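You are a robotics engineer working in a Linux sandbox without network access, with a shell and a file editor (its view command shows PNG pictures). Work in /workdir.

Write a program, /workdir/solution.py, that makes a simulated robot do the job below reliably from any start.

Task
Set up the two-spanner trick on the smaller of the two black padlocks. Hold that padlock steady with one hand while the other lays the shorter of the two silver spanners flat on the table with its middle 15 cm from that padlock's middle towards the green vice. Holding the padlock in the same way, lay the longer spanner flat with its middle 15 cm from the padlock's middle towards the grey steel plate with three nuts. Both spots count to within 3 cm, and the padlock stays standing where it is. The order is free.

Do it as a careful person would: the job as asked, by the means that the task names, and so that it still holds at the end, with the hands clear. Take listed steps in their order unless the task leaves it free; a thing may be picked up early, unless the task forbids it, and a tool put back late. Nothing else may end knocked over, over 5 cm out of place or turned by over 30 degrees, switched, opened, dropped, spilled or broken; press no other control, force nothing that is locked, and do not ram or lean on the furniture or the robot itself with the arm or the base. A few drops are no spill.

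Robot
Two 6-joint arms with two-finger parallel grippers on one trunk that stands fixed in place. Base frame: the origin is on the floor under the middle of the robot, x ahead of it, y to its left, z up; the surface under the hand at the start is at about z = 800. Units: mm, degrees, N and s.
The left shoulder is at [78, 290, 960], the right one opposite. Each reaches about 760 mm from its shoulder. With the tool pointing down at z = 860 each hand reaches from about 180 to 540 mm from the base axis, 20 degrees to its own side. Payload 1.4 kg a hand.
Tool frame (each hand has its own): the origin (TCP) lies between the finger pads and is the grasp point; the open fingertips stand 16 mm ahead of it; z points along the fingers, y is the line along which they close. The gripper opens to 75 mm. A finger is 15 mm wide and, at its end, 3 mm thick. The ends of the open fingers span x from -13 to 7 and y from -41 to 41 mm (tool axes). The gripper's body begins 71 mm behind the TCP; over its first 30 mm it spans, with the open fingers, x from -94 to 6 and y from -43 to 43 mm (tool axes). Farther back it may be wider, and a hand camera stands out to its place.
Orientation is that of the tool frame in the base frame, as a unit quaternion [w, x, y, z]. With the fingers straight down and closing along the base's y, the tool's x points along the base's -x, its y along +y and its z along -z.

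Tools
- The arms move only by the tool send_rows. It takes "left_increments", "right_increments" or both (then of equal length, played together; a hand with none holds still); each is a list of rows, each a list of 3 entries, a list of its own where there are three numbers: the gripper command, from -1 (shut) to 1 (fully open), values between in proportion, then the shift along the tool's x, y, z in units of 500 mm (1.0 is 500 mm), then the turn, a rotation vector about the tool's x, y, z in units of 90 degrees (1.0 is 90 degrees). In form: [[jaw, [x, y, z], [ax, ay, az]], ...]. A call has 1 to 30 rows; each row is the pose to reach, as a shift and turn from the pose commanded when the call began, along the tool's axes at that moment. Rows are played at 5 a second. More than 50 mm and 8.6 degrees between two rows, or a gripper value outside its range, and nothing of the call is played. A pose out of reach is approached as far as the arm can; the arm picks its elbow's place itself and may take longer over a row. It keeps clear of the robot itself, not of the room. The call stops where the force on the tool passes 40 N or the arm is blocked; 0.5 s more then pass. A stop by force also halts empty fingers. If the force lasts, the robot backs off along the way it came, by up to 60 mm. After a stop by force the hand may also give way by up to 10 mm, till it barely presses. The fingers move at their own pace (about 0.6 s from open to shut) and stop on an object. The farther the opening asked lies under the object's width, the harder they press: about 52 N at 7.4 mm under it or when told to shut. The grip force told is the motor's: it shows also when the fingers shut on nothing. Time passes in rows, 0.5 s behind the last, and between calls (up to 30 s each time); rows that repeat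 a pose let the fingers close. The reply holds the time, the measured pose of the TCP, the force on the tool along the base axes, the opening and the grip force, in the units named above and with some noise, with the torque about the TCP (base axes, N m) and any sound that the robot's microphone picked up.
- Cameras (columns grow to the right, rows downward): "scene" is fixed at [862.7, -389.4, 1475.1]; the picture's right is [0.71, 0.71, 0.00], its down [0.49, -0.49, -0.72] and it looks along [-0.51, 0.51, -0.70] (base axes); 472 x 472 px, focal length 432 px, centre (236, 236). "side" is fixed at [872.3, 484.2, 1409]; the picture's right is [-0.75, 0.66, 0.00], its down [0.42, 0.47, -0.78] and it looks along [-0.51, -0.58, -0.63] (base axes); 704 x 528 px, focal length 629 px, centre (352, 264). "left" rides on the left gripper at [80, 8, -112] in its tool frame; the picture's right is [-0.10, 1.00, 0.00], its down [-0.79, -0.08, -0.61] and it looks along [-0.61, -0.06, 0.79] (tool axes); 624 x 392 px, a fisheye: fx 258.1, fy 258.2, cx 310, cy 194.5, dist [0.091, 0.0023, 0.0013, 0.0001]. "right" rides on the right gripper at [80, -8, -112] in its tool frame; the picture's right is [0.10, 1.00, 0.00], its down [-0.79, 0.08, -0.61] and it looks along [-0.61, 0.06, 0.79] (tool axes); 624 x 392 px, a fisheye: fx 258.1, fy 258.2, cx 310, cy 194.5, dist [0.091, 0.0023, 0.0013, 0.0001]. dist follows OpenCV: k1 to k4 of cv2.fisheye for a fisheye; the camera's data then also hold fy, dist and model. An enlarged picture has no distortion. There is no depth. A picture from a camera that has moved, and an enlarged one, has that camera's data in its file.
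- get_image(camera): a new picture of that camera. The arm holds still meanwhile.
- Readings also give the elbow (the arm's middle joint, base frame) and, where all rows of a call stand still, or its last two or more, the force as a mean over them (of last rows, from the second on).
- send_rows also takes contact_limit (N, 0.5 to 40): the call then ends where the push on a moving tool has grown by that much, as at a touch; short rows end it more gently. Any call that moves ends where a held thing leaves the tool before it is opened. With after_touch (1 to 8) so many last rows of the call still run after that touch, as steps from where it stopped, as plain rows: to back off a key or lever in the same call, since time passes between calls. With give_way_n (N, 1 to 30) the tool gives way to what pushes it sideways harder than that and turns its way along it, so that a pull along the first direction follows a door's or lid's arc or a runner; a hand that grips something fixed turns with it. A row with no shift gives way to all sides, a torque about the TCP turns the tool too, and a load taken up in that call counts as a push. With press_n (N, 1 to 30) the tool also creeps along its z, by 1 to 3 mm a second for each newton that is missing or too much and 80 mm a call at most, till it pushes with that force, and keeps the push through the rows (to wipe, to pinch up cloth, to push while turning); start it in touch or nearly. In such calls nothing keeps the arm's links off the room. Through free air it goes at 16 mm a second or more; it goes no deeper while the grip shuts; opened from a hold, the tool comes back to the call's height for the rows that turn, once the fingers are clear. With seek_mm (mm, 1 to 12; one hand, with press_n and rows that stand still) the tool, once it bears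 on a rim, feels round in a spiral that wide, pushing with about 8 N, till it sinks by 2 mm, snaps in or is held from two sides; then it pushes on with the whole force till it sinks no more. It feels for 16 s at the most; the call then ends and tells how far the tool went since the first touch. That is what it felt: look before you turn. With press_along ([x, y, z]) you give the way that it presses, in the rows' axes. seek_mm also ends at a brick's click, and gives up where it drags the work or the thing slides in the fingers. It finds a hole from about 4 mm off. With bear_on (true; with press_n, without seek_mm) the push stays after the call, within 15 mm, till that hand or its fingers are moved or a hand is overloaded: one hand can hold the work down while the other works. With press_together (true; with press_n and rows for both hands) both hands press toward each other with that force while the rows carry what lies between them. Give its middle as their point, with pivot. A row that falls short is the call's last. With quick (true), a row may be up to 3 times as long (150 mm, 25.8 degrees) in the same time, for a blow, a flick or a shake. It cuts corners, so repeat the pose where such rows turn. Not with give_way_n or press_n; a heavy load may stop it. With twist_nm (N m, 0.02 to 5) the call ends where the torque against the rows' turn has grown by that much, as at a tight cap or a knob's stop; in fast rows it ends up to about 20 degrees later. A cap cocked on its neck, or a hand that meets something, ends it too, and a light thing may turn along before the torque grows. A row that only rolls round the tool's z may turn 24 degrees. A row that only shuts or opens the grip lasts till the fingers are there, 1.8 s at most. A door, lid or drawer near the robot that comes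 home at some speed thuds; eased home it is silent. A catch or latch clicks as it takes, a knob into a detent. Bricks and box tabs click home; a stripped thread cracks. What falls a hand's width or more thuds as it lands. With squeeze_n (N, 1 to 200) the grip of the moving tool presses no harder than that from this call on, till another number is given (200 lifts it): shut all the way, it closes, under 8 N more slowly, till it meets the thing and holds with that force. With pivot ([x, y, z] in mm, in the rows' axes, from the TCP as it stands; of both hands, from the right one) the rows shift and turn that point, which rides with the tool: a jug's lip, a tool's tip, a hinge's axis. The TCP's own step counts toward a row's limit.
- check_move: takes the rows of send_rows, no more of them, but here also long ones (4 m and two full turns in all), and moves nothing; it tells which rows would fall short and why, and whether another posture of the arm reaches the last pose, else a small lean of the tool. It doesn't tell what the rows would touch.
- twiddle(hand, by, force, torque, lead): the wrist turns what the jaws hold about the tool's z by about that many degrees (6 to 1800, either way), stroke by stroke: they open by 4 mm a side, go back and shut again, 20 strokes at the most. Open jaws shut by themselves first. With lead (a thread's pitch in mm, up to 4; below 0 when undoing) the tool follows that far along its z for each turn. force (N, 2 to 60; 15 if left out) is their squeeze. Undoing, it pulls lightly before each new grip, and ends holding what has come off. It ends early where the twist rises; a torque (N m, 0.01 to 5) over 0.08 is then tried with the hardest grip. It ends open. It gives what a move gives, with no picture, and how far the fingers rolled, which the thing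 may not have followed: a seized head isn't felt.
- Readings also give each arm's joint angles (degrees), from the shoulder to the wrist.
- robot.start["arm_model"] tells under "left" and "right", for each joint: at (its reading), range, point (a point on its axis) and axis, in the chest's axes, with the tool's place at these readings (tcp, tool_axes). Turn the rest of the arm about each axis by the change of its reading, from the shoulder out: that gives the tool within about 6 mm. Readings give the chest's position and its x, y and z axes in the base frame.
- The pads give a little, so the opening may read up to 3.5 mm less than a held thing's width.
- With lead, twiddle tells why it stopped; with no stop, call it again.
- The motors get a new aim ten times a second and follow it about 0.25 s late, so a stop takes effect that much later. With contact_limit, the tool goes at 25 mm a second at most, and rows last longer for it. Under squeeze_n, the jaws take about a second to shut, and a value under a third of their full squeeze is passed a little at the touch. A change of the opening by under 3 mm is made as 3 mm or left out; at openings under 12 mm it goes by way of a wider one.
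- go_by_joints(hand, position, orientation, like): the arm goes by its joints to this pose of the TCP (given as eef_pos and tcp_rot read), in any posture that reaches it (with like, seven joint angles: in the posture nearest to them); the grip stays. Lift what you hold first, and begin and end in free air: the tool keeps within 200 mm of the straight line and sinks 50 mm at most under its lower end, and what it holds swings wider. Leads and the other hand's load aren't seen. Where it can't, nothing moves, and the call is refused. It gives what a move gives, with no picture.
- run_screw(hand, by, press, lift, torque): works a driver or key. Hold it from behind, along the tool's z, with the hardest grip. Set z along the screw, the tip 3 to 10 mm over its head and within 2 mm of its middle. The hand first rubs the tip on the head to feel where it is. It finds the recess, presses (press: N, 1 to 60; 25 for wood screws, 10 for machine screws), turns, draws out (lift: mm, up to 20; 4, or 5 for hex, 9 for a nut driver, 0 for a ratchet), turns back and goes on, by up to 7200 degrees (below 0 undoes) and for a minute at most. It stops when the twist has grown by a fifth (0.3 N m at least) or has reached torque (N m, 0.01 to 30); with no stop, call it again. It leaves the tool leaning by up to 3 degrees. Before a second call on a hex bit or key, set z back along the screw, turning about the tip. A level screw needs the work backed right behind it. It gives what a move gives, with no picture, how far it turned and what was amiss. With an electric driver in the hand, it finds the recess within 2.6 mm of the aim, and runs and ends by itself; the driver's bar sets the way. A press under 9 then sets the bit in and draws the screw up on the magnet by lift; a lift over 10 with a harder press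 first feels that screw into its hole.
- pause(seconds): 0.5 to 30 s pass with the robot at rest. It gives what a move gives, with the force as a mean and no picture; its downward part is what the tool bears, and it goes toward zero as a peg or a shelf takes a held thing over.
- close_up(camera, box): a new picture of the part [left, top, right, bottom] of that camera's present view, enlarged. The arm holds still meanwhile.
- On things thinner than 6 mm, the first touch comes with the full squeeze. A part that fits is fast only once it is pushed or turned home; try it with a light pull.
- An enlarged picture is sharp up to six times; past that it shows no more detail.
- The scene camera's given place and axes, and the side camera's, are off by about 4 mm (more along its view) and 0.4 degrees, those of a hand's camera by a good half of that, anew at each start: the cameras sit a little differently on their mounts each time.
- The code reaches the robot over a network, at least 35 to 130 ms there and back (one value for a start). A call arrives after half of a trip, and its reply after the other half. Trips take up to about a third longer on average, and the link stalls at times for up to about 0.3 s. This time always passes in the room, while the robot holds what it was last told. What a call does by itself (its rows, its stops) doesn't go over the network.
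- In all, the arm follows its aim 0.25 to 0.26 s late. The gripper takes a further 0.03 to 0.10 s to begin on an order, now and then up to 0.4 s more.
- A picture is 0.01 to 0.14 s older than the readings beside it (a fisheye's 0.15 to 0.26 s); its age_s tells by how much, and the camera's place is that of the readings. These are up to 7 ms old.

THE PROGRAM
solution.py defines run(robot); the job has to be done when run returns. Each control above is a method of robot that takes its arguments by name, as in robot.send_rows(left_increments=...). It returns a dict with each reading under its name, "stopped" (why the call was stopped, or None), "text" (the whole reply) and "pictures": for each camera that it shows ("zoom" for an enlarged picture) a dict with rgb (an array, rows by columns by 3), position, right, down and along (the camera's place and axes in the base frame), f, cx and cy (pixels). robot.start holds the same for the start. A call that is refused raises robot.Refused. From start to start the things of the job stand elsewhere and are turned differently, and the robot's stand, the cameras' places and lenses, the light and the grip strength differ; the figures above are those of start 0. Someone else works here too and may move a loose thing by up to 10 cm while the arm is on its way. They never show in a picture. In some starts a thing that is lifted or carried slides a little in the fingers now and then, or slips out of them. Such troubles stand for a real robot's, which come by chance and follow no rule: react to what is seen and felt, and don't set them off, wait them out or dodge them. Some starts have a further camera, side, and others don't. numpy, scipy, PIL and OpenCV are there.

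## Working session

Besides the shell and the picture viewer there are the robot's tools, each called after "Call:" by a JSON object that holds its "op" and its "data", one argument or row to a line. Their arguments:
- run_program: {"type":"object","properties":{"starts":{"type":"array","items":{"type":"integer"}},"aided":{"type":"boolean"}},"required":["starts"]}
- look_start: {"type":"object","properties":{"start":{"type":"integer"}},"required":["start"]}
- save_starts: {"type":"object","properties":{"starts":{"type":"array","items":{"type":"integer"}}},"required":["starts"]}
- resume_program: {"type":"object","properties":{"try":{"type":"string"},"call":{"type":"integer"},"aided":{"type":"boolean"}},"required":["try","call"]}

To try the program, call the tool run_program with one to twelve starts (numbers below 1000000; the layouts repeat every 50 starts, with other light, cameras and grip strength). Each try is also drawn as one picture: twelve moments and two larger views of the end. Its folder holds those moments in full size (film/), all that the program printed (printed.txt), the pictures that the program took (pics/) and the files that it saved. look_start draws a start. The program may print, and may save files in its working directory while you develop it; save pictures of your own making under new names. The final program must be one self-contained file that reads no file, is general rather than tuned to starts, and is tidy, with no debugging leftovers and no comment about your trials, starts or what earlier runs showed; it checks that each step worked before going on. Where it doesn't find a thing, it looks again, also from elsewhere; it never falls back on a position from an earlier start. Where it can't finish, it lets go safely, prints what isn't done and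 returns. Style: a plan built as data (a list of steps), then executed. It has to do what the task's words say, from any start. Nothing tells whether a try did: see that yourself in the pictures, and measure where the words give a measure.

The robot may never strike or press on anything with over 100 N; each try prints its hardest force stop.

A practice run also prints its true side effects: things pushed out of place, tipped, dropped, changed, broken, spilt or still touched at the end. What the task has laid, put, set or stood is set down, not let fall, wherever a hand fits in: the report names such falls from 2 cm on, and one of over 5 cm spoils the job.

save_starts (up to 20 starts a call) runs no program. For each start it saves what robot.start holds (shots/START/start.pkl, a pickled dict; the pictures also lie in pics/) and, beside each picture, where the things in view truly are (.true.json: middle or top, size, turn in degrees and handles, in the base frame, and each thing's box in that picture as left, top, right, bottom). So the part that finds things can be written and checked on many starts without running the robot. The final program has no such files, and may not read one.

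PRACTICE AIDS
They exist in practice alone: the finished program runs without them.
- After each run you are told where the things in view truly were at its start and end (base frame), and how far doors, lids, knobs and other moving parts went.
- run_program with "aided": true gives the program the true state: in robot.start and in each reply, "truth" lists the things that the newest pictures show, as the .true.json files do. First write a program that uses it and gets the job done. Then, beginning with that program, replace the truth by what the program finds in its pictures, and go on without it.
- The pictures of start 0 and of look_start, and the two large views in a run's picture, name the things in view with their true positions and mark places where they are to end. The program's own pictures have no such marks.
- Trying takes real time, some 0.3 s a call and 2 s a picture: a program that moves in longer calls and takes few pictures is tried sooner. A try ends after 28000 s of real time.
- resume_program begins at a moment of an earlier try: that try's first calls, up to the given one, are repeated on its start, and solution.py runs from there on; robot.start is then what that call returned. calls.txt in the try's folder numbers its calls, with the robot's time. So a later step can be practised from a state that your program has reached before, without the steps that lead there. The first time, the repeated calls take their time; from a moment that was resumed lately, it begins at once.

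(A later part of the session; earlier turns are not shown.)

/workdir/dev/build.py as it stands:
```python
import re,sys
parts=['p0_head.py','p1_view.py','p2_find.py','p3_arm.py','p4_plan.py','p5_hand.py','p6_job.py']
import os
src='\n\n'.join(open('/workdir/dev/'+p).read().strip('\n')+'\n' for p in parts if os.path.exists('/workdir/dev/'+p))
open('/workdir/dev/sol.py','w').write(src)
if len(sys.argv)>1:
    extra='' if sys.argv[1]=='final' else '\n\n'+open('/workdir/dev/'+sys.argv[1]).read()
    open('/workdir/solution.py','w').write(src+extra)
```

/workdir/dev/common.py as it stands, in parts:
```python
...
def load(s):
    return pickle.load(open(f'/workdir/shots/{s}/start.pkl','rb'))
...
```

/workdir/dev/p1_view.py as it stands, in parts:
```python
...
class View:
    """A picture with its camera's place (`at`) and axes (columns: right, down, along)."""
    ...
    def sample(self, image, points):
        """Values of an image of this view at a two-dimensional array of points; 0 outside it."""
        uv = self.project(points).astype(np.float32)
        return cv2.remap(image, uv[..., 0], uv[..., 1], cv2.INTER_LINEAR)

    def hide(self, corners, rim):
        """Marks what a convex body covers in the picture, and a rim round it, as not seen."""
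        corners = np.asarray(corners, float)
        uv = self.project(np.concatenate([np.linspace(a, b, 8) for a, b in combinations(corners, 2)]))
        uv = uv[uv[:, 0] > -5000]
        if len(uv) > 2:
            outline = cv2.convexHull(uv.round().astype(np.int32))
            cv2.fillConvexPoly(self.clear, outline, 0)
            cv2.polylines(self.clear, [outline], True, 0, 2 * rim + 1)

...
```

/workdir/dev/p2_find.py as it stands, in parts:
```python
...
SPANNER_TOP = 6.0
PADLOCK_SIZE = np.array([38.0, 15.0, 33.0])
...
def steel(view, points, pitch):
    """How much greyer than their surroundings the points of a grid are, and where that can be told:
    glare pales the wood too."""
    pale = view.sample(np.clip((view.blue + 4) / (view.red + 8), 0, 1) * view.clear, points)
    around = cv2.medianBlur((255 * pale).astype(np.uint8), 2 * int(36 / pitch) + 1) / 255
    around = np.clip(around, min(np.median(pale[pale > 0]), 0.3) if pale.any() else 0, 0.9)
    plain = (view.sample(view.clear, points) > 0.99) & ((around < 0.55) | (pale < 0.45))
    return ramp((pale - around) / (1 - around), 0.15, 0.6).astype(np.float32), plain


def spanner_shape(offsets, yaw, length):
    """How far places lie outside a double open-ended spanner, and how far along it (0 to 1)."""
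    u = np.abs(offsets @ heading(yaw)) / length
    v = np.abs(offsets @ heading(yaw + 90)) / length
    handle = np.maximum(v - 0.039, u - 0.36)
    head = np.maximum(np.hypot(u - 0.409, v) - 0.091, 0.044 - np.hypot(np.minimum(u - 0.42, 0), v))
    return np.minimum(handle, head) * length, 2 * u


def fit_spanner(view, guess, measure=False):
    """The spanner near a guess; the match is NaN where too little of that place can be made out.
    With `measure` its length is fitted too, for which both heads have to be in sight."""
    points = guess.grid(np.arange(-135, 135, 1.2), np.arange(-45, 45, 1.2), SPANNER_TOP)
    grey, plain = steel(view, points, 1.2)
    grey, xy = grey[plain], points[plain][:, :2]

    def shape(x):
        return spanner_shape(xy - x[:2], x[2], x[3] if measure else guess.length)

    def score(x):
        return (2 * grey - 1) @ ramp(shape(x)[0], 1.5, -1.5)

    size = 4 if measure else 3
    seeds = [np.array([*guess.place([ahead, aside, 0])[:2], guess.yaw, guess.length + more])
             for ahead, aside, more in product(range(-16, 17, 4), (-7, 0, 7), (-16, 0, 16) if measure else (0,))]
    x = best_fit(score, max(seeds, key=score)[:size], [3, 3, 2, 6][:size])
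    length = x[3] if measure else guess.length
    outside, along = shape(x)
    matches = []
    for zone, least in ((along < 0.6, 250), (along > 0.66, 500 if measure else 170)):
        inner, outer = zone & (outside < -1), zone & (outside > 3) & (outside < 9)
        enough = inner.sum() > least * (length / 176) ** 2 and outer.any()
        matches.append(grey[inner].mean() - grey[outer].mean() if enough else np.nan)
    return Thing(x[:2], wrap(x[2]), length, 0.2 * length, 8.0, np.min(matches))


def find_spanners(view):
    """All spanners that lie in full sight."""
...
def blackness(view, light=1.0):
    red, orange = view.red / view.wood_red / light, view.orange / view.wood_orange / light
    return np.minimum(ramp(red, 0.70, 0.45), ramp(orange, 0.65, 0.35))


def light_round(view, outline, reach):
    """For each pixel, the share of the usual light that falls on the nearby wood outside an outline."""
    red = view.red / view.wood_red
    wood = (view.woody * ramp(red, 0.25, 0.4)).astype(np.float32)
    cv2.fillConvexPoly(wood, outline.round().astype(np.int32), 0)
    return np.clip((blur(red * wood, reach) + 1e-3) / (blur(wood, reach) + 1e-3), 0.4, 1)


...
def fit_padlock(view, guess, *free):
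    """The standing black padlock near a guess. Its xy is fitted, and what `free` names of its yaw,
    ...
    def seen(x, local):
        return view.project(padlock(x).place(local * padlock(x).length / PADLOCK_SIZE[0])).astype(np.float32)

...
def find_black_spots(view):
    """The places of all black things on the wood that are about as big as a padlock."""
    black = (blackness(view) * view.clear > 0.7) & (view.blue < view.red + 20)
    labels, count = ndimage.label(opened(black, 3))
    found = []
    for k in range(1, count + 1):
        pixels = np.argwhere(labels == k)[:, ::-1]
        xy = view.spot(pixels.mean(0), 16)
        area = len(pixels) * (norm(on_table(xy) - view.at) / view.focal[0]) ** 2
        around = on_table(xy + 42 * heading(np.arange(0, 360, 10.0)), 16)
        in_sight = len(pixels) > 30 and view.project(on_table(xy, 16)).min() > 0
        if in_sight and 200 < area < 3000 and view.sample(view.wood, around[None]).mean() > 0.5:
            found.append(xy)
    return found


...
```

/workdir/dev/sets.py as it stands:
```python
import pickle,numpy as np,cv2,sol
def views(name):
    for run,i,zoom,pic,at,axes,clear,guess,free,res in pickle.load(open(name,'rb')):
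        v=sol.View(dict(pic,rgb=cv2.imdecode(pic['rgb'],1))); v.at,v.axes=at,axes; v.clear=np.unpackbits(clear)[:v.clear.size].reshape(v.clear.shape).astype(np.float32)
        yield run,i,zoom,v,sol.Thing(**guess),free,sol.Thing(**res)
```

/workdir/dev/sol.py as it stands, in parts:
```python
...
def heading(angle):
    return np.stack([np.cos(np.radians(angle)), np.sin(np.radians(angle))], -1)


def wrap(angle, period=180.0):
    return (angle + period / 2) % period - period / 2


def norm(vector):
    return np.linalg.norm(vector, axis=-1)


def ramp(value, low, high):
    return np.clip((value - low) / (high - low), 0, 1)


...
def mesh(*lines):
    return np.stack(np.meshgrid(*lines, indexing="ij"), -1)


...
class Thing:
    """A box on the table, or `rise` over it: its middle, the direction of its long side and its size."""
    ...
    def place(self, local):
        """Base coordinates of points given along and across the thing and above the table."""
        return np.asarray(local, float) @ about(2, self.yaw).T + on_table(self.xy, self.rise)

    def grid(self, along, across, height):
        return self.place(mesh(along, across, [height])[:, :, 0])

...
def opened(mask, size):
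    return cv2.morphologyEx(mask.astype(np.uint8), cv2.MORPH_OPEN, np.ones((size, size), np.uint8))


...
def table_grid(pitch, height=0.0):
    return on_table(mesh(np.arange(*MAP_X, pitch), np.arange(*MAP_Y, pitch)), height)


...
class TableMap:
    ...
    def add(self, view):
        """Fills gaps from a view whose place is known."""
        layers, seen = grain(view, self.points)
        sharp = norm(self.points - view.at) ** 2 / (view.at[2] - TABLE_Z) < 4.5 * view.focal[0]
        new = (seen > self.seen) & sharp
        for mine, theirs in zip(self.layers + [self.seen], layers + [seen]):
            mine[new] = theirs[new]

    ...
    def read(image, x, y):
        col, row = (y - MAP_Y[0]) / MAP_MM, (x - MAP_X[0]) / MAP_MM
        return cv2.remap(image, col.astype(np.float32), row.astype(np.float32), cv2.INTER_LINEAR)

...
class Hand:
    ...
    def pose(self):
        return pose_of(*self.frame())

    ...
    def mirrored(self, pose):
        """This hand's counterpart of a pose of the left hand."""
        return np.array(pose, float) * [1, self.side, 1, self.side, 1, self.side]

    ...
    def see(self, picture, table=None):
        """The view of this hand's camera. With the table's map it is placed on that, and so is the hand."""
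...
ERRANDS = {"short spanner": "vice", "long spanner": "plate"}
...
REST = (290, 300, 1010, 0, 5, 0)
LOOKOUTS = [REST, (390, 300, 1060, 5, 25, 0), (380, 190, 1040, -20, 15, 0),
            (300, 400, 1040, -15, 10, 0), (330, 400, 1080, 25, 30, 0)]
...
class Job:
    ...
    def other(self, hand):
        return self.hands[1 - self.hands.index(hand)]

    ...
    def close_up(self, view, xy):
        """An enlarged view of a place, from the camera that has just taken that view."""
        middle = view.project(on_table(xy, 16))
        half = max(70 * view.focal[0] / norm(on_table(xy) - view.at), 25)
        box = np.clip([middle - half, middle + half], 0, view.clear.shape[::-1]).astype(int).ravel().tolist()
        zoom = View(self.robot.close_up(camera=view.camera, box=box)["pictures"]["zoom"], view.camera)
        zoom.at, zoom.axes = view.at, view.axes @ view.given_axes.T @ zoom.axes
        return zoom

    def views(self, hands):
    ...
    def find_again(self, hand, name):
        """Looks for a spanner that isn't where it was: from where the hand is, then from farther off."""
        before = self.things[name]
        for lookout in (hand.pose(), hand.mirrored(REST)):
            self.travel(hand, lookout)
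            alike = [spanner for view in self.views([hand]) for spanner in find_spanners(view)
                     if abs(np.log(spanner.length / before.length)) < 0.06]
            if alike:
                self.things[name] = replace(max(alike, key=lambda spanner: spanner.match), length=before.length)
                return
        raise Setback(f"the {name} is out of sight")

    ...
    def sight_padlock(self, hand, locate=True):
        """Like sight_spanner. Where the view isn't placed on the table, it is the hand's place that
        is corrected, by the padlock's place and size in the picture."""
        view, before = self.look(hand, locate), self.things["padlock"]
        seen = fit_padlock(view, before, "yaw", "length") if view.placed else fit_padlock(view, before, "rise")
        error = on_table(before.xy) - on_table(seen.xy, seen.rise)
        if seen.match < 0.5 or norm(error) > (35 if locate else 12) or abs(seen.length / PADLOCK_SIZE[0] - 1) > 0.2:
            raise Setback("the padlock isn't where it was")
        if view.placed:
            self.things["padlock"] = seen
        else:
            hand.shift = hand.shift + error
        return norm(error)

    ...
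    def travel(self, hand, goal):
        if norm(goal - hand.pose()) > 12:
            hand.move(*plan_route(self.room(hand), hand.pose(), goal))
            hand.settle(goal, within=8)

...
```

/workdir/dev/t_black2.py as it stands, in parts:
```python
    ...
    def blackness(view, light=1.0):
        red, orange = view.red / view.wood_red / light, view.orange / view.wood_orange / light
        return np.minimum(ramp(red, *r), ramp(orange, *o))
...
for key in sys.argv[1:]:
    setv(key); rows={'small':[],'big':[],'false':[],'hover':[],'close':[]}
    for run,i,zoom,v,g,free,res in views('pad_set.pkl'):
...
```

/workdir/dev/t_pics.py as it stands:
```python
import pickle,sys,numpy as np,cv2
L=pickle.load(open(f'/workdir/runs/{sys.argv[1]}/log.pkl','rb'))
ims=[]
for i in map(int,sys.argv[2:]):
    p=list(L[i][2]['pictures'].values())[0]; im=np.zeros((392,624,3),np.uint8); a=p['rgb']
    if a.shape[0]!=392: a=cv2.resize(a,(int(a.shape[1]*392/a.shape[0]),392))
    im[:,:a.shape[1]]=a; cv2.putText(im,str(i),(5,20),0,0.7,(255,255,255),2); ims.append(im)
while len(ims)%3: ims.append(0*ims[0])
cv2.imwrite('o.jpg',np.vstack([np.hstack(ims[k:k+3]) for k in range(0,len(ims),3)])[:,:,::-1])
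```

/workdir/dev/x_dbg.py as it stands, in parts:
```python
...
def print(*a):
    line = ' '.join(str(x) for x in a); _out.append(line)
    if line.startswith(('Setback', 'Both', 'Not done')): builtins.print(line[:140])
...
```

```bash
cd /workdir/dev && cat a0.txt a1.txt
```

```text
== base
  small 41 match [0.75, 0.81, 1.0, 1.0, 1.0] len [27.9 34.7 37.4 38.  55.8] worst [(324, 10, 56, 0.78), (327, 12, 28, 0.81), (322, 13, 32, 0.75), (322, 15, 35, 0.93)]
  big 36 match [0.97, 0.98, 0.98, 0.99, 0.99] len [43.4 43.7 44.4 45.  45.2] worst [(116, 14, 43, 0.98), (108, 12, 43, 0.98), (96, 11, 45, 0.97), (322, 12, 45, 0.99)]
  false 159 match [0.0, 0.0, 0.71, 0.79, 0.96] [(102, 13, 24, 0.96), (324, 13, 26, 0.91), (96, 25, 67, 0.91), (116, 11, 16, 0.89), (203, 14, 33, 0.89)]
  hover 78 match [1.0, 1.0, 1.0, 1.0, 1.0] len [34.1 35.6 36.6 37.1 37.2] worst [(330, 85, 34, 1.0), (108, 94, 35, 1.0), (326, 95, 36, 1.0), (209, 110, 36, 1.0)]
  close 159 match [0.98, 0.99, 1.0, 1.0, 1.0] err [ 2.3  7.1 12.2] rise [-7.4 -2.9  0.4  1.8  3.4] [(75, 37, 12.2), (107, 35, 11.6), (107, 96, 10.5), (106, 22, 9.5)]
== B
  small 41 match [0.8, 0.92, 1.0, 1.0, 1.0] len [34.  37.2 37.7 38.4 57.2] worst [(324, 10, 57, 0.8), (320, 13, 34, 0.95), (96, 10, 39, 0.99), (119, 10, 38, 0.99)]
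  big 36 match [0.97, 0.98, 0.98, 0.99, 0.99] len [43.7 43.9 44.7 45.4 45.5] worst [(116, 14, 44, 0.98), (108, 12, 44, 0.98), (96, 11, 46, 0.97), (322, 12, 45, 0.99)]
  false 159 match [0.0, 0.0, 0.69, 0.77, 0.91] [(96, 25, 67, 0.91), (116, 11, 21, 0.9), (210, 27, 67, 0.89), (335, 26, 66, 0.87), (201, 23, 15, 0.8)]
  hover 78 match [0.98, 1.0, 1.0, 1.0, 1.0] len [35.9 36.4 37.2 37.7 37.9] worst [(330, 85, 36, 1.0), (108, 94, 36, 1.0), (326, 95, 36, 1.0), (209, 110, 36, 1.0)]
  close 159 match [0.96, 0.99, 1.0, 1.0, 1.0] err [ 3.7  5.8 11.9] rise [-5.4 -1.9  1.1  3.4  6.6] [(330, 89, 11.9), (330, 93, 9.0), (75, 37, 8.5), (107, 35, 8.2)]
== A
  small 41 match [0.8, 0.92, 1.0, 1.0, 1.0] len [36.9 37.1 37.7 38.3 57.2] worst [(324, 10, 57, 0.8), (320, 13, 37, 0.99), (96, 10, 39, 0.99), (322, 15, 37, 0.98)]
  big 36 match [0.97, 0.98, 0.98, 0.99, 0.99] len [43.7 43.9 44.7 45.4 45.5] worst [(116, 14, 44, 0.98), (108, 12, 44, 0.98), (96, 11, 46, 0.97), (322, 12, 45, 0.99)]
  false 159 match [0.0, 0.0, 0.7, 0.79, 0.95] [(102, 13, 27, 0.95), (116, 11, 18, 0.94), (203, 14, 33, 0.93), (96, 25, 67, 0.91), (210, 27, 66, 0.87)]
  hover 78 match [0.99, 1.0, 1.0, 1.0, 1.0] len [35.9 36.4 37.2 37.7 37.9] worst [(330, 85, 36, 1.0), (108, 94, 36, 1.0), (326, 95, 36, 1.0), (209, 110, 36, 1.0)]
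  close 159 match [0.97, 0.99, 1.0, 1.0, 1.0] err [ 3.6  5.8 11.5] rise [-5.4 -1.9  1.1  3.4  6.4] [(330, 89, 11.5), (330, 93, 8.9), (75, 37, 8.8), (107, 35, 8.2)]
== E
  small 41 match [0.77, 0.92, 1.0, 1.0, 1.0] len [36.7 37.1 37.7 38.4 56. ] worst [(324, 10, 56, 0.77), (320, 13, 37, 0.99), (322, 10, 38, 1.0), (96, 10, 38, 0.99)]
  big 36 match [0.97, 0.98, 0.98, 0.99, 0.99] len [43.7 43.9 44.6 45.3 45.5] worst [(116, 14, 44, 0.98), (108, 12, 44, 0.98), (96, 11, 46, 0.97), (322, 12, 45, 0.99)]
  false 159 match [0.0, 0.0, 0.67, 0.75, 0.93] [(328, 25, 32, 0.93), (116, 11, 19, 0.92), (96, 25, 67, 0.91), (68, 15, 27, 0.88), (240, 24, 69, 0.88)]
  hover 78 match [0.99, 1.0, 1.0, 1.0, 1.0] len [35.8 36.3 37.1 37.6 37.9] worst [(330, 85, 36, 1.0), (108, 94, 36, 1.0), (326, 95, 36, 1.0), (209, 110, 36, 1.0)]
  close 159 match [0.96, 0.99, 1.0, 1.0, 1.0] err [ 3.5  5.6 11.2] rise [-6.  -2.1  0.9  3.2  6. ] [(330, 89, 11.2), (107, 35, 9.2), (75, 37, 9.1), (330, 93, 8.4)]
```

```bash
cd /workdir/dev && python3 - <<'E'
def sub(f,*pairs):
    s=open(f).read()
    for a,b in pairs:
        assert s.count(a)==1,(f,a)
        s=s.replace(a,b)
    open(f,'w').write(s)
sub('p2_find.py',
('''    return np.minimum(ramp(red, 0.70, 0.45), ramp(orange, 0.65, 0.35))
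''','''    return np.min([ramp(red, 0.66, 0.42), ramp(orange, 0.9, 0.6), ramp(view.orange, -30, -12)], 0)
'''),
('ramp(red, 0.25, 0.4)','ramp(red, 0.32, 0.45)'),
('''    black = (blackness(view) * view.clear > 0.7) & (view.blue < view.red + 20)
    labels, count = ndimage.label(opened(black, 3))
''','''    labels, count = ndimage.label(opened(blackness(view) * view.clear > 0.7, 3))
'''))
E
cp sol.py sol_old.py; python3 build.py; cat > t_spots.py <<'E'
from common import *
import sol,sol_old,glob
from sol import *
tot={'old':[0,0,0],'new':[0,0,0]}
for f in sorted(glob.glob('views/*.pkl')):
    tb,T,views=pickle.load(open(f,'rb')); p=np.array(T['small padlock']['centre'][:2]); line=f[6:-4]
    for k,m in (('old',sol_old),('new',sol)):
        sp=[xy for v in views for xy in m.find_black_spots(v)]
        a=sum(norm(xy-p)<40 for xy in sp); b=sum(norm(xy-tb-[38,-235])<40 for xy in sp)
        tot[k]=np.add(tot[k],[a,b,len(sp)-a-b]); line+=f'  {k} {a} {b} {len(sp)-a-b}'
    print(line)
print(tot)
E
python3 t_spots.py | tail -30; sed -e 's/^    setv(key); /    /' t_black2.py > t_black3.py; nohup python3 t_black3.py cur > a0.txt 2>&1 &
python3 t_pics.py 016_start324 10; 
```

```text
013_start68  old 3 1 4  new 3 1 5
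013_start75  old 5 3 5  new 6 3 9
013_start82  old 5 3 2  new 5 3 3
013_start96  old 6 3 7  new 6 3 7
014_start102  old 9 7 12  new 9 8 12
014_start105  old 2 5 7  new 2 5 9
014_start106  old 3 2 3  new 3 2 3
014_start107  old 6 5 4  new 6 5 8
014_start108  old 5 3 5  new 5 3 6
014_start112  old 6 3 5  new 6 3 5
014_start116  old 12 6 14  new 12 6 21
014_start117  old 4 3 8  new 4 3 9
014_start119  old 6 3 5  new 6 3 6
014_start121  old 1 1 0  new 1 1 1
014_start131  old 1 1 1  new 1 1 2
014_start134  old 1 2 3  new 1 2 5
015_start105  old 2 5 7  new 2 5 10
015_start200  old 1 1 2  new 1 1 3
015_start201  old 6 3 4  new 6 3 8
015_start203  old 6 3 6  new 6 3 5
015_start204  old 3 1 2  new 3 1 1
015_start209  old 6 4 5  new 6 4 9
015_start210  old 6 3 7  new 6 3 6
015_start211  old 4 3 3  new 4 3 6
015_start213  old 2 1 0  new 2 1 0
015_start214  old 4 4 7  new 4 4 8
015_start240  old 6 3 5  new 6 3 5
015_start243  old 2 1 1  new 2 1 1
016_start322  old 14 6 11  new 14 6 13
{'old': array([137,  89, 145]), 'new': array([138,  90, 186])}
```

View /workdir/dev/o.jpg

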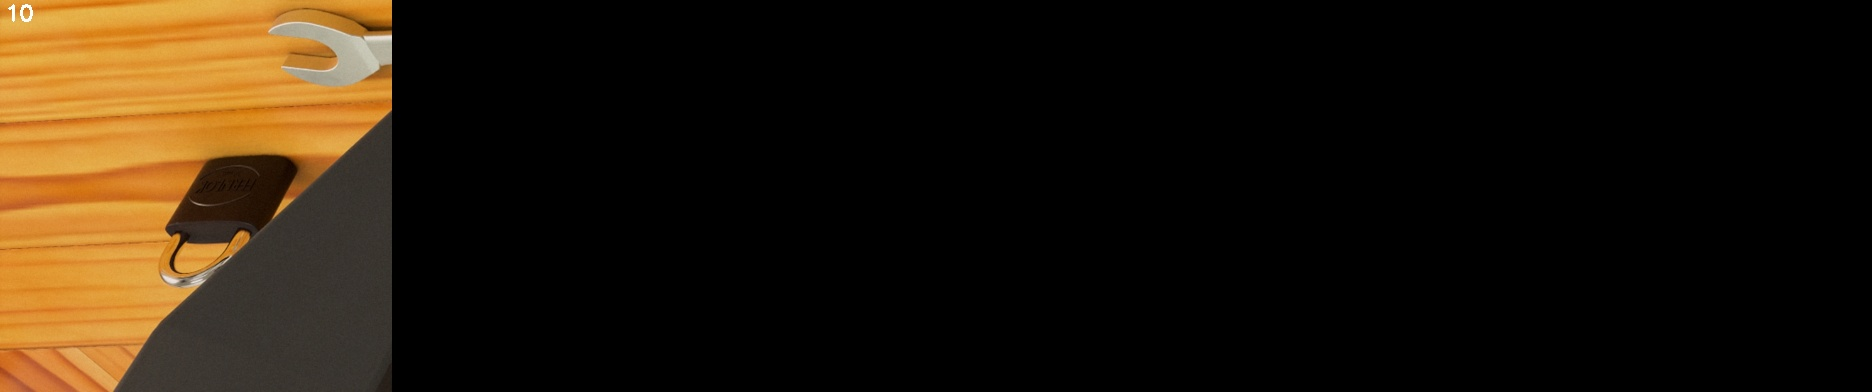

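```bash
cd /workdir/dev && python3 - <<'E'
def sub(f,*pairs):
    s=open(f).read()
    for a,b in pairs:
        assert s.count(a)==1,(f,a)
        s=s.replace(a,b)
    open(f,'w').write(s)
sub('p2_find.py',('ramp(orange, 0.9, 0.6)','ramp(orange, 0.8, 0.5)'))
sub('p1_view.py',('''    def hide(self, corners, rim):''','''    def enlarged(self, picture):
        """The view of an enlarged picture that this camera took from the same place."""
        zoom = View(picture, self.camera)
        zoom.at, zoom.axes = self.at, self.axes @ self.given_axes.T @ zoom.axes
        pixels = mesh(*map(np.arange, zoom.clear.shape))[..., ::-1]
        rays = np.dstack([(pixels - zoom.centre) / zoom.focal, zoom.clear]) @ zoom.axes.T
        zoom.clear = np.floor(self.sample(self.clear, self.at + 100 * rays) + 0.5)
        return zoom

    def hide(self, corners, rim):'''))
sub('p6_job.py',('''        zoom = View(self.robot.close_up(camera=view.camera, box=box)["pictures"]["zoom"], view.camera)
        zoom.at, zoom.axes = view.at, view.axes @ view.given_axes.T @ zoom.axes
        return zoom
''','''        return view.enlarged(self.robot.close_up(camera=view.camera, box=box)["pictures"]["zoom"])
'''),
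('abs(seen.length / PADLOCK_SIZE[0] - 1) > 0.2','abs(seen.length / PADLOCK_SIZE[0] - 1) > 0.12'))
E
python3 build.py; cat > t_steel.py <<'E'
import sol,sys,glob
from sol import *
from sets import views
from common import truth,load,pickle
np.set_printoptions(precision=2,suppress=True,linewidth=200)
base=sol.steel
def mk(pc,win):
    def steel(view, points, pitch):
        pale = view.sample(np.clip((view.blue + 4) / (view.red + 8), 0, 1) * view.clear, points)
        skip = round(6 / pitch)
        around = ndimage.percentile_filter(pale[::skip, ::skip], pc, win)
        around = cv2.resize(around, pale.shape[::-1])
        around = np.clip(around, min(np.median(pale[pale > 0]), 0.3) if pale.any() else 0, 0.9)
        plain = (view.sample(view.clear, points) > 0.99) & ((around < 0.55) | (pale < 0.45))
        return ramp((pale - around) / (1 - around), 0.15, 0.6).astype(np.float32), plain
    return steel
for key in sys.argv[1:]:
    sol.steel=base if key=='base' else mk(*map(int,key.split('_')))
    a=[]
    for run,i,zoom,v,g,free,res in views('span_set.pkl'):
        f=fit_spanner(v,g); a.append((int(run.split('start')[1]),i,res.match,f.match,norm(f.xy-res.xy),abs(wrap(f.yaw-res.yaw))))
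    a=np.array(a); good=a[:,2]>0.5
    print('==',key,'good',good.sum(),'match',np.nanpercentile(a[good,3],[0,5,50]),'nan',np.isnan(a[good,3]).sum(),'diff',np.percentile(a[good,4],[50,95,100]))
    print('  worst',a[good][np.argsort(np.nan_to_num(a[good,3]))[:4]].round(2).tolist())
    print('  others',a[~good][:,:4].round(2).tolist())
    hits=[];false=0
    for f in sorted(glob.glob('views/*.pkl')):
        tb,T,vs=pickle.load(open(f,'rb')); tr=[t for k,t in T.items() if 'spanner' in k]
        for v in vs[:3]:
            for s in find_spanners(v):
                t=min(tr,key=lambda t:norm(s.xy-t['centre'][:2]))
                if norm(s.xy-t['centre'][:2])<35: hits.append((s.length-t['size'][0],s.match))
                else: false+=1
    h=np.array(hits); print('  survey hits',len(h),'false',false,'len err',np.percentile(h[:,0],[0,5,50,95,100]),'match',np.percentile(h[:,1],[5,25,50]),flush=True)
E
cat a0.txt; export OMP_NUM_THREADS=1 OPENBLAS_NUM_THREADS=1;  timeout 570 python3 t_steel.py 30_13
```

```text
== 30_13 good 231 match [0.24 0.67 0.94] nan 0 diff [ 0.08  0.81 70.94]
  worst [[213.0, 37.0, 0.84, 0.24, 70.94, 8.76], [203.0, 51.0, 0.91, 0.46, 1.37, 0.76], [324.0, 125.0, 0.93, 0.46, 1.19, 0.67], [201.0, 53.0, 0.92, 0.51, 1.07, 0.88]]
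  others [[68.0, 103.0, nan, nan], [82.0, 50.0, nan, 0.52], [102.0, 67.0, nan, 0.29], [108.0, 114.0, nan, nan], [119.0, 56.0, nan, 0.51], [131.0, 38.0, nan, 0.46], [105.0, 62.0, nan, nan], [204.0, 38.0, nan, nan], [209.0, 54.0, nan, nan], [210.0, 50.0, nan, -0.03], [315.0, 52.0, nan, nan], [324.0, 38.0, nan, 0.16], [326.0, 48.0, nan, nan], [328.0, 48.0, nan, nan], [330.0, 105.0, nan, nan]]
  survey hits 125 false 0 len err [-11.44  -6.28   2.18   5.83   7.37] match [0.71 0.85 0.91]
```

```bash
cd /workdir/dev && cat a0.txt; python3 - <<'E'
s=open('t_steel.py').read()
s=s.replace("def mk(pc,win):","def mk(pc,win,jump=None):")
s=s.replace("""        around = cv2.resize(around""","""        if jump:
            mid=ndimage.median_filter(pale[::skip, ::skip], win); around=np.where(mid-around>jump/100,around,mid)
        around = cv2.resize(around""")
s=s.replace("    hits=[];false=0\n","""    tb,T,vs=pickle.load(open('views/016_start322.pkl','rb'))
    print('  322',[[(round(s.length),round(float(s.match),2)) for s in find_spanners(v)] for v in vs[:6]],flush=True)
    continue
    hits=[];false=0
""")
open('t_steel2.py','w').write(s)
E
export OMP_NUM_THREADS=1 OPENBLAS_NUM_THREADS=1; (timeout 560 python3 t_steel2.py base 40_13 > a1.txt & timeout 560 python3 t_steel2.py 30_13_15 30_13_22 > a2.txt; wait); cat a1.txt a2.txt | cut -c1-420
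```

```text
== base good 231 match [0.76 0.83 0.95] nan 0 diff [0. 0. 0.]
  worst [[320.0, 55.0, 0.76, 0.76, 0.0, 0.0], [203.0, 114.0, 0.77, 0.77, 0.0, 0.0], [214.0, 51.0, 0.77, 0.77, 0.0, 0.0], [68.0, 23.0, 0.77, 0.77, 0.0, 0.0]]
  others [[68.0, 103.0, nan, nan], [82.0, 50.0, nan, nan], [102.0, 67.0, nan, nan], [108.0, 114.0, nan, nan], [119.0, 56.0, nan, nan], [131.0, 38.0, nan, nan], [105.0, 62.0, nan, nan], [204.0, 38.0, nan, nan], [209.0, 54.0, nan, nan], [210.0, 50.0, nan, nan], [315.0, 52.0, nan, nan], [324.0, 38.0, nan, nan], [326.0, 48.0, nan, nan], [328.0, 48.0, nan, nan], [330.0, 105.0, nan, nan]]
  322 [[], [], [(179, 0.88)], [], [], [(177, 0.79)]]
== 40_13 good 231 match [0.34 0.72 0.95] nan 0 diff [ 0.07  0.64 75.3 ]
  worst [[213.0, 37.0, 0.84, 0.34, 75.3, 11.25], [324.0, 125.0, 0.93, 0.57, 1.13, 0.7], [201.0, 53.0, 0.92, 0.57, 1.07, 0.88], [203.0, 51.0, 0.91, 0.61, 0.66, 0.1]]
  others [[68.0, 103.0, nan, nan], [82.0, 50.0, nan, 0.59], [102.0, 67.0, nan, nan], [108.0, 114.0, nan, nan], [119.0, 56.0, nan, 0.7], [131.0, 38.0, nan, 0.5], [105.0, 62.0, nan, nan], [204.0, 38.0, nan, nan], [209.0, 54.0, nan, nan], [210.0, 50.0, nan, -0.03], [315.0, 52.0, nan, nan], [324.0, 38.0, nan, 0.31], [326.0, 48.0, nan, nan], [328.0, 48.0, nan, nan], [330.0, 105.0, nan, nan]]
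  322 [[], [], [(180, 0.88)], [], [], [(178, 0.82)]]
== 30_13_15 good 231 match [0.25 0.67 0.94] nan 0 diff [ 0.04  0.76 71.11]
  worst [[213.0, 37.0, 0.84, 0.25, 71.11, 8.71], [324.0, 125.0, 0.93, 0.46, 1.19, 0.74], [203.0, 51.0, 0.91, 0.46, 1.37, 0.76], [201.0, 53.0, 0.92, 0.51, 1.13, 0.81]]
  others [[68.0, 103.0, nan, nan], [82.0, 50.0, nan, 0.52], [102.0, 67.0, nan, 0.28], [108.0, 114.0, nan, nan], [119.0, 56.0, nan, 0.54], [131.0, 38.0, nan, 0.48], [105.0, 62.0, nan, nan], [204.0, 38.0, nan, nan], [209.0, 54.0, nan, nan], [210.0, 50.0, nan, nan], [315.0, 52.0, nan, nan], [324.0, 38.0, nan, 0.19], [326.0, 48.0, nan, nan], [328.0, 48.0, nan, nan], [330.0, 105.0, nan, nan]]
  322 [[], [], [(179, 0.88), (203, 0.86)], [], [], [(177, 0.8)]]
== 30_13_22 good 231 match [0.26 0.67 0.95] nan 0 diff [ 0.04  0.69 71.01]
  worst [[213.0, 37.0, 0.84, 0.26, 71.01, 8.88], [324.0, 125.0, 0.93, 0.46, 1.14, 0.71], [203.0, 51.0, 0.91, 0.47, 1.37, 0.76], [201.0, 53.0, 0.92, 0.51, 0.96, 0.74]]
  others [[68.0, 103.0, nan, nan], [82.0, 50.0, nan, 0.52], [102.0, 67.0, nan, 0.3], [108.0, 114.0, nan, nan], [119.0, 56.0, nan, 0.63], [131.0, 38.0, nan, 0.52], [105.0, 62.0, nan, nan], [204.0, 38.0, nan, nan], [209.0, 54.0, nan, nan], [210.0, 50.0, nan, nan], [315.0, 52.0, nan, nan], [324.0, 38.0, nan, 0.21], [326.0, 48.0, nan, nan], [328.0, 48.0, nan, nan], [330.0, 105.0, nan, nan]]
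  322 [[], [], [(179, 0.88)], [], [], [(177, 0.8)]]
```

```bash
cd /workdir/dev && cat a0.txt; cat > t_vis.py <<'E'
from sol import *
import pickle
from sets import views
tb,T,vs=pickle.load(open('views/016_start322.pkl','rb'))
items=[(vs[1],Thing(np.array([258.,-353]),89,205,38,8)),(vs[2],Thing(np.array([258.,-353]),89,205,38,8))]
for run,i,zoom,v,g,free,res in views('span_set.pkl'):
    if (int(run.split('start')[1]),i) in ((213,37),(203,51),(82,50),(131,38)): items.append((v,g))
rows=[]
for v,g in items:
    P=g.grid(np.arange(-135,135,1.2),np.arange(-45,45,1.2),6.)
    rgb=v.sample(v.rgb,P)
    pale = v.sample(np.clip((v.blue + 4) / (v.red + 8), 0, 1) * v.clear, P)
    around = cv2.medianBlur((255 * pale).astype(np.uint8), 61) / 255
    grey,plain=steel(v,P,1.2)
    G=lambda a:np.dstack([(255*np.clip(a,0,1)).astype(np.uint8)]*3)
    rows.append(np.hstack([x.transpose(1,0,2) for x in (rgb,G(pale),G(around),G(grey*plain*0.7+0.3*plain))]))
    print(np.percentile(pale[pale>0],[5,25,50,75,95]).round(2), v.wood_red, np.median(((v.blue + 4) / (v.red + 8))[v.woody>0]))
cv2.imwrite('o.jpg',cv2.resize(np.vstack(rows),None,fx=1.8,fy=1.8)[:,:,::-1])
E
python3 t_vis.py
```

```text
[0.23 0.36 0.46 0.62 0.91] 253.17947 0.3457001
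[0.23 0.38 0.49 0.77 0.92] 239.90881 0.31595922
[0.17 0.29 0.71 0.88 0.96] 195.0377 0.2855022
[0.19 0.28 0.48 0.92 0.98] 206.06505 0.29141775
[0.15 0.21 0.28 0.95 0.98] 222.01985 0.25384083
[0.14 0.22 0.42 0.76 0.97] 232.45374 0.26926547
```

View /workdir/dev/o.jpg

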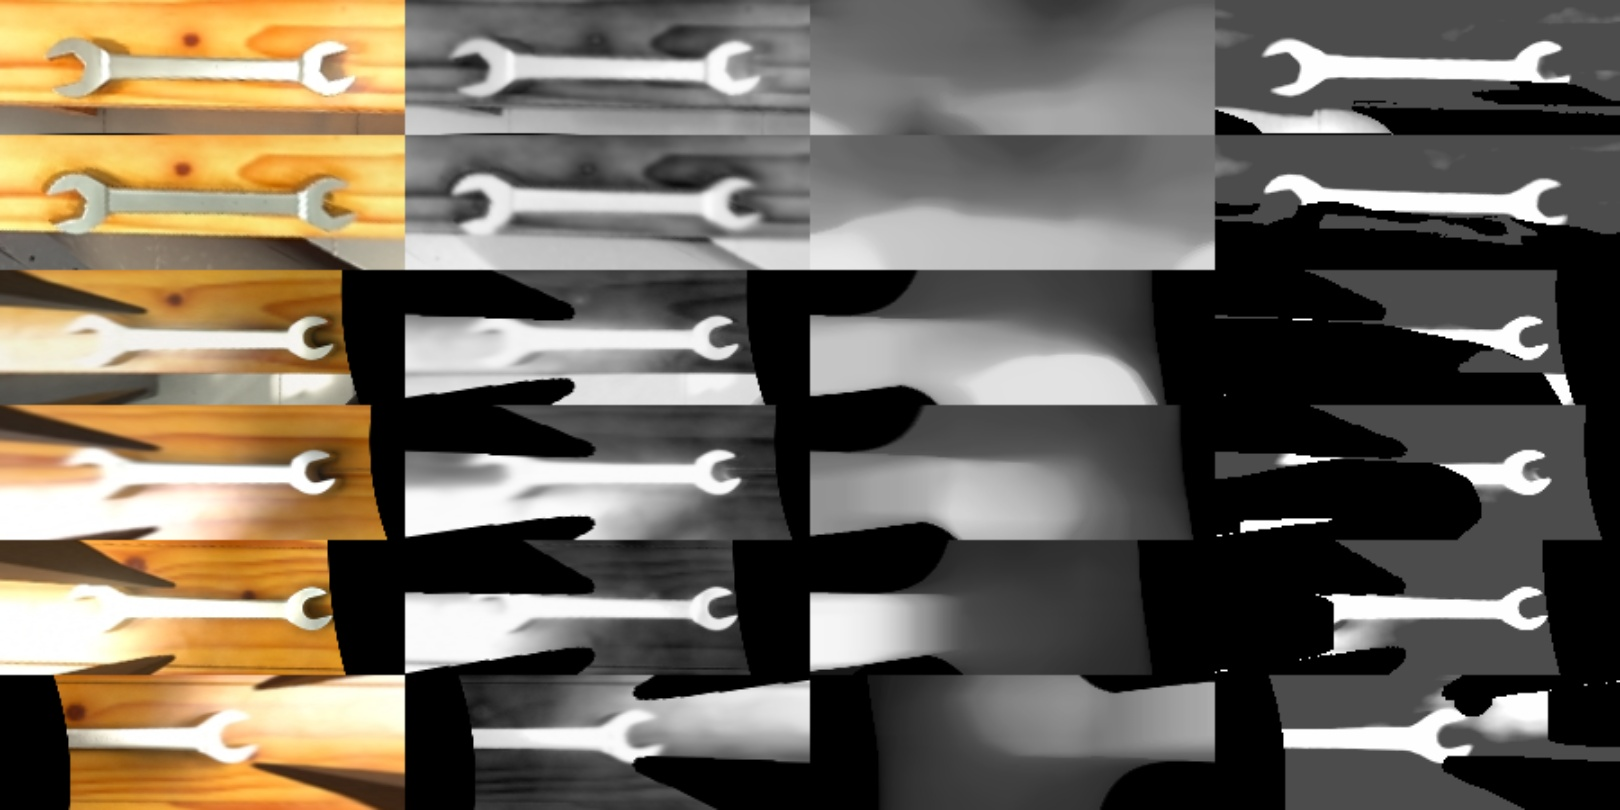

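```bash
cd /workdir/dev && cat a0.txt; python3 - <<'E'
s=open('t_steel.py').read()
a=s.index('def mk'); b=s.index('for key')
s=s[:a]+'''def mk(size,more):
    def steel(view, points, pitch):
        pale = view.sample(np.clip((view.blue + 4) / (view.red + 8), 0, 1) * view.clear, points)
        seen = view.sample(view.clear, points) > 0.99
        around = cv2.medianBlur((255 * pale).astype(np.uint8), 2 * int(36 / pitch) + 1) / 255
        broad = ndimage.grey_opening(np.where(seen, pale, 1), round(size / pitch))
        around = np.clip(np.minimum(around, broad + more / 100), min(np.median(pale[seen]), 0.3) if seen.any() else 0, 0.9)
        plain = seen & ((around < 0.55) | (pale < 0.45))
        return ramp((pale - around) / (1 - around), 0.15, 0.6).astype(np.float32), plain
    return steel
'''+s[b:]
s=s.replace("    hits=[];false=0\n","""    tb,T,vs=pickle.load(open('views/016_start322.pkl','rb'))
    print('  322',[[(round(s.length),round(float(s.match),2)) for s in find_spanners(v)] for v in vs[:6]],flush=True)
    hits=[];false=0
""")
open('t_steel2.py','w').write(s)
E
export OMP_NUM_THREADS=1 OPENBLAS_NUM_THREADS=1; (timeout 570 python3 t_steel2.py 30_12 > a1.txt & timeout 570 python3 t_steel2.py 36_20 > a2.txt; wait); cat a1.txt a2.txt | cut -c1-420
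```

```text
== 30_12 good 231 match [0.76 0.83 0.95] nan 0 diff [0.   0.07 0.4 ]
  worst [[320.0, 55.0, 0.76, 0.76, 0.0, 0.0], [203.0, 114.0, 0.77, 0.77, 0.0, 0.0], [214.0, 51.0, 0.77, 0.77, 0.0, 0.0], [68.0, 23.0, 0.77, 0.77, 0.0, 0.0]]
  others [[68.0, 103.0, nan, nan], [82.0, 50.0, nan, 0.96], [102.0, 67.0, nan, nan], [108.0, 114.0, nan, nan], [119.0, 56.0, nan, nan], [131.0, 38.0, nan, nan], [105.0, 62.0, nan, nan], [204.0, 38.0, nan, nan], [209.0, 54.0, nan, nan], [210.0, 50.0, nan, nan], [315.0, 52.0, nan, nan], [324.0, 38.0, nan, nan], [326.0, 48.0, nan, nan], [328.0, 48.0, nan, nan], [330.0, 105.0, nan, nan]]
  322 [[], [], [(179, 0.88)], [], [], [(177, 0.79)]]
  survey hits 121 false 0 len err [-13.11  -7.11   1.89   5.6    7.04] match [0.71 0.85 0.91]
== 36_20 good 231 match [0.76 0.83 0.95] nan 0 diff [0.   0.06 0.21]
  worst [[320.0, 55.0, 0.76, 0.76, 0.0, 0.0], [203.0, 114.0, 0.77, 0.77, 0.0, 0.0], [214.0, 51.0, 0.77, 0.77, 0.0, 0.0], [68.0, 23.0, 0.77, 0.77, 0.0, 0.0]]
  others [[68.0, 103.0, nan, nan], [82.0, 50.0, nan, 0.96], [102.0, 67.0, nan, nan], [108.0, 114.0, nan, nan], [119.0, 56.0, nan, nan], [131.0, 38.0, nan, nan], [105.0, 62.0, nan, nan], [204.0, 38.0, nan, nan], [209.0, 54.0, nan, nan], [210.0, 50.0, nan, nan], [315.0, 52.0, nan, nan], [324.0, 38.0, nan, nan], [326.0, 48.0, nan, nan], [328.0, 48.0, nan, nan], [330.0, 105.0, nan, nan]]
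  322 [[], [], [(179, 0.88)], [], [], [(177, 0.8)]]
  survey hits 121 false 0 len err [-13.11  -7.11   1.89   5.46   7.04] match [0.71 0.85 0.91]
```

```bash
cd /workdir/dev && cat a0.txt; ps aux | grep t_black | head -3; python3 - <<'E'
def sub(f,*pairs):
    s=open(f).read()
    for a,b in pairs:
        assert s.count(a)==1,(f,a)
        s=s.replace(a,b)
    open(f,'w').write(s)
sub('p2_find.py',('''    around = cv2.medianBlur((255 * pale).astype(np.uint8), 2 * int(36 / pitch) + 1) / 255
    around = np.clip(around, min(np.median(pale[pale > 0]), 0.3) if pale.any() else 0, 0.9)
    plain = (view.sample(view.clear, points) > 0.99) & ((around < 0.55) | (pale < 0.45))
''','''    seen = view.sample(view.clear, points) > 0.99
    usual = cv2.medianBlur((255 * pale).astype(np.uint8), 2 * int(36 / pitch) + 1) / 255
    broad = ndimage.grey_opening(np.where(seen, pale, 1), round(30 / pitch))
    around = np.clip(np.minimum(usual, broad + 0.12), min(np.median(pale[seen]), 0.3) if seen.any() else 0, 0.9)
    plain = seen & ((around < 0.55) | (pale < 0.45))
'''))
E
python3 build.py; cat > t_vis2.py <<'E'
from sol import *
import pickle
tb,T,vs=pickle.load(open('views/016_start322.pkl','rb'))
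rows=[]
for v in vs[1:3]:
    g=Thing(np.array([258.,-353]),89,190,38,8)
    print(fit_spanner(v,g,True))
    points = table_grid(3.0, SPANNER_TOP)
    grey, plain = steel(v, points, 3.0)
    gg=grey*plain*0.7+0.3*plain
    grey = (2 * grey - 1) * plain
    offsets = mesh(*[np.arange(-114, 115, 3.0)] * 2)
    outside, along = spanner_shape(offsets, -90, 190.0)
    inner, outer = (outside < 0) & (along < 0.8), (outside > 5) & (outside < 14) & (along < 0.8)
    sc=cv2.filter2D(grey, -1, (inner / inner.sum() - outer / outer.sum()).astype(np.float32))
    part=(slice(20,100),slice(150,290)); print(sc[part].max())
    P=g.grid(np.arange(-135,135,1.2),np.arange(-45,45,1.2),6.); a,b=steel(v,P,1.2)
    rows.append(np.hstack([cv2.resize(gg[part].astype(np.float32),(420,240)),cv2.resize((a*b*.7+.3*b).T.astype(np.float32),(720,240))]))
cv2.imwrite('o.jpg',np.vstack(rows)*255)
E
python3 t_vis2.py
```

```text
agent     8103  0.0  0.0   4320  2664 ?        S    02:28   0:00 grep t_black
Thing(xy=array([ 257.75764072, -353.26246404]), yaw=np.float64(89.3604095224953), length=np.float64(206.1194496198468), width=np.float64(41.22388992396936), height=8.0, match=np.float64(nan), rise=0.0)
1.6805961
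Thing(xy=array([ 258.51152209, -352.53859019]), yaw=np.float64(89.33692049785193), length=np.float64(204.39185451062193), width=np.float64(40.87837090212439), height=8.0, match=np.float64(nan), rise=0.0)
1.6475046[ WARN:0@2.733] global loadsave.cpp:1063 imwrite_ Unsupported depth image for selected encoder is fallbacked to CV_8U.
```

View /workdir/dev/o.jpg

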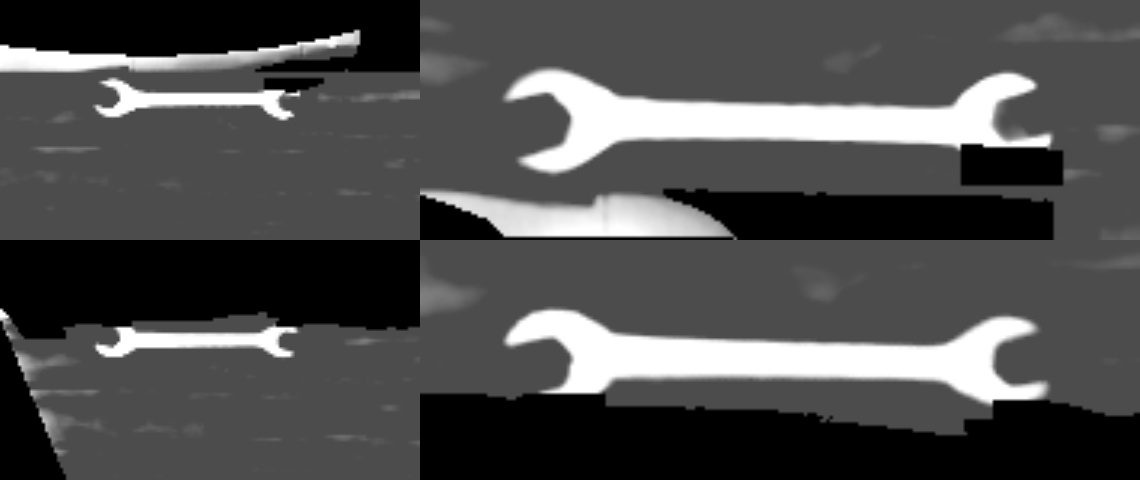

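```bash
cd /workdir/dev && python3 - <<'E'
def sub(f,*pairs):
    s=open(f).read()
    for a,b in pairs:
        assert s.count(a)==1,(f,a)
        s=s.replace(a,b)
    open(f,'w').write(s)
sub('p2_find.py',
('''and how far along it (0 to 1)."""
    u = np.abs(offsets @ heading(yaw)) / length
    v = np.abs(offsets @ heading(yaw + 90)) / length
''','''and how far along it (-1 to 1)."""
    along = offsets @ heading(yaw) / length
    u, v = np.abs(along), np.abs(offsets @ heading(yaw + 90)) / length
'''),
('* length, 2 * u\n','* length, 2 * along\n'),
('''    matches = []
    for zone, least in ((along < 0.6, 250), (along > 0.66, 500 if measure else 170)):
''','''    heads = [along > 0.66, along < -0.66] if measure else [abs(along) > 0.66]
    matches = []
    for zone, least in zip([abs(along) < 0.6, *heads], (250, 170, 170)):
'''),
('''        inner, outer = (outside < 0) & (along < 0.8), (outside > 5) & (outside < 14) & (along < 0.8)
''','''        inner, outer = (outside < 0) & (abs(along) < 0.8), (outside > 5) & (outside < 14) & (abs(along) < 0.8)
'''))
E
python3 build.py; cat > t_steel3.py <<'E'
import sol,sol_old,sys,glob
from sol import *
from common import pickle
np.set_printoptions(precision=2,suppress=True,linewidth=200)
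m={'new':sol,'old':sol_old}[sys.argv[1]]
hits=[];false=[]
for f in sorted(glob.glob('views/*.pkl')):
    tb,T,vs=pickle.load(open(f,'rb')); tr=[t for k,t in T.items() if 'spanner' in k]
    for k,v in enumerate(vs[:6]):
        for s in m.find_spanners(v):
            t=min(tr,key=lambda t:norm(s.xy-t['centre'][:2]))
            if norm(s.xy-t['centre'][:2])<35: hits.append((s.length-t['size'][0],s.match,int(f[:-4].split('start')[1]),k,t['size'][0]))
            else: false.append((f,k,s))
h=np.array(hits); print('survey hits',len(h),'false',false,'len err',np.percentile(h[:,0],[0,5,50,95,100]),'match',np.percentile(h[:,1],[5,25,50]))
for lo,hi in ((.55,.65),(.65,.75),(.75,.85),(.85,1)):
    k=(h[:,1]>lo)&(h[:,1]<=hi); print(lo,k.sum(),np.percentile(h[k,0],[0,10,50,90,100]) if k.any() else '')
print(h[h[:,2]==322])
E
export OMP_NUM_THREADS=1 OPENBLAS_NUM_THREADS=1; (timeout 570 python3 t_steel3.py new > a1.txt & timeout 570 python3 t_steel3.py old > a2.txt; wait); cat a0.txt a1.txt a2.txt | cut -c1-420
```

```text
survey hits 183 false [] len err [-8.64 -3.59  2.2   5.78  7.18] match [0.65 0.83 0.88]
0.55 10 [-8.64 -6.64 -4.01 -2.88 -2.57]
0.65 11 [-4.51 -3.3  -0.48  5.75  6.03]
0.75 35 [-4.   -2.53  1.2   4.16  7.04]
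0.85 127 [-4.39 -0.07  2.6   5.03  7.18]
[[  2.34   0.93 322.     0.   176.  ]
 [  4.58   0.91 322.     1.   202.  ]
 [  3.37   0.83 322.     2.   176.  ]
 [  1.63   0.91 322.     2.   202.  ]
 [  4.23   0.94 322.     3.   176.  ]
 [  1.68   0.91 322.     5.   202.  ]
 [  1.     0.69 322.     5.   176.  ]]
survey hits 169 false [] len err [-13.11  -4.6    2.2    5.59   7.18] match [0.71 0.86 0.91]
0.55 6 [-13.11 -12.33 -10.74  -9.04  -8.64]
0.65 5 [-7.11 -5.63 -2.91 -1.32 -0.48]
0.75 27 [-6.41 -4.45 -1.61  3.63  7.04]
0.85 131 [-3.35 -0.14  2.6   4.74  7.18]
[[  3.5    0.88 322.     2.   176.  ]
 [  1.1    0.79 322.     5.   176.  ]]
```

```bash
cd /workdir/dev && cat a0.txt; pkill -f t_black3.py; python3 - <<'E'
def sub(f,*pairs):
    s=open(f).read()
    for a,b in pairs:
        assert s.count(a)==1,(f,a)
        s=s.replace(a,b)
    open(f,'w').write(s)
sub('p6_job.py',
('''        before = self.things[name]
        for lookout in (hand.pose(), hand.mirrored(REST)):
            self.travel(hand, lookout)
            alike = [spanner for view in self.views([hand]) for spanner in find_spanners(view)
                     if abs(np.log(spanner.length / before.length)) < 0.06]
            if alike:
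                self.things[name] = replace(max(alike, key=lambda spanner: spanner.match), length=before.length)
                return
''','''        before, (other,) = self.things[name], [self.things[key] for key in ERRANDS if key != name]
        for lookout in (hand.pose(), *map(hand.mirrored, LOOKOUTS[:2])):
            self.travel(hand, lookout)
            alike = [spanner for view in self.views([hand]) for spanner in find_spanners(view)
                     if abs(spanner.length - before.length) < abs(spanner.length - other.length)
                     and norm(spanner.xy - other.xy) > 25]
            if alike:
                self.things[name] = replace(max(alike, key=lambda spanner: spanner.match), length=before.length)
                return
'''))
sub('p2_find.py',('''    """How much greyer than their surroundings the points of a grid are, and where that can be told:
    glare pales the wood too."""''','''    """How much greyer than their surroundings the points of a grid are, and where that can be told:
    broad pale patches are glare or lie off the table."""'''))
E
python3 build.py x_dbg.py; export OMP_NUM_THREADS=1 OPENBLAS_NUM_THREADS=1; nohup python3 t_black3.py cur > a0.txt 2>&1 &
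python3 - <<'E'
from sol import *
import pickle
L=pickle.load(open('../runs/016_start324/log.pkl','rb'))
tb=None
class R: start=L[0][2]
j=Job(R)
for i in range(1,11):
    n,kw,r=L[i]
    if n!='close_up': j.readings.update(r)
    if n=='get_image' and kw['camera']=='left': v=j.hands[0].see(r['pictures']['left'],j.table)
z=v.enlarged(L[10][2]['pictures']['zoom']); print(z.clear.dtype,z.clear.shape)
xy=min(find_black_spots(v),key=lambda xy:norm(xy-[577,-59])); print(fit_padlock(z,Thing(xy,0.,*PADLOCK_SIZE),'yaw','length'))
cv2.imwrite('o.jpg',(z.rgb*(0.5+0.5*z.clear[...,None])+[0,0,80]*(1-z.clear[...,None])).astype(np.uint8)[::2,::2,::-1])
E
```

```text
float32 (624, 624)
Thing(xy=array([577.37227828, -52.20335754]), yaw=np.float64(89.14666310348849), length=np.float64(38.06822940673017), width=np.float64(15.026932660551383), height=np.float64(57.10234411009525), match=0.0, rise=0.0)
```

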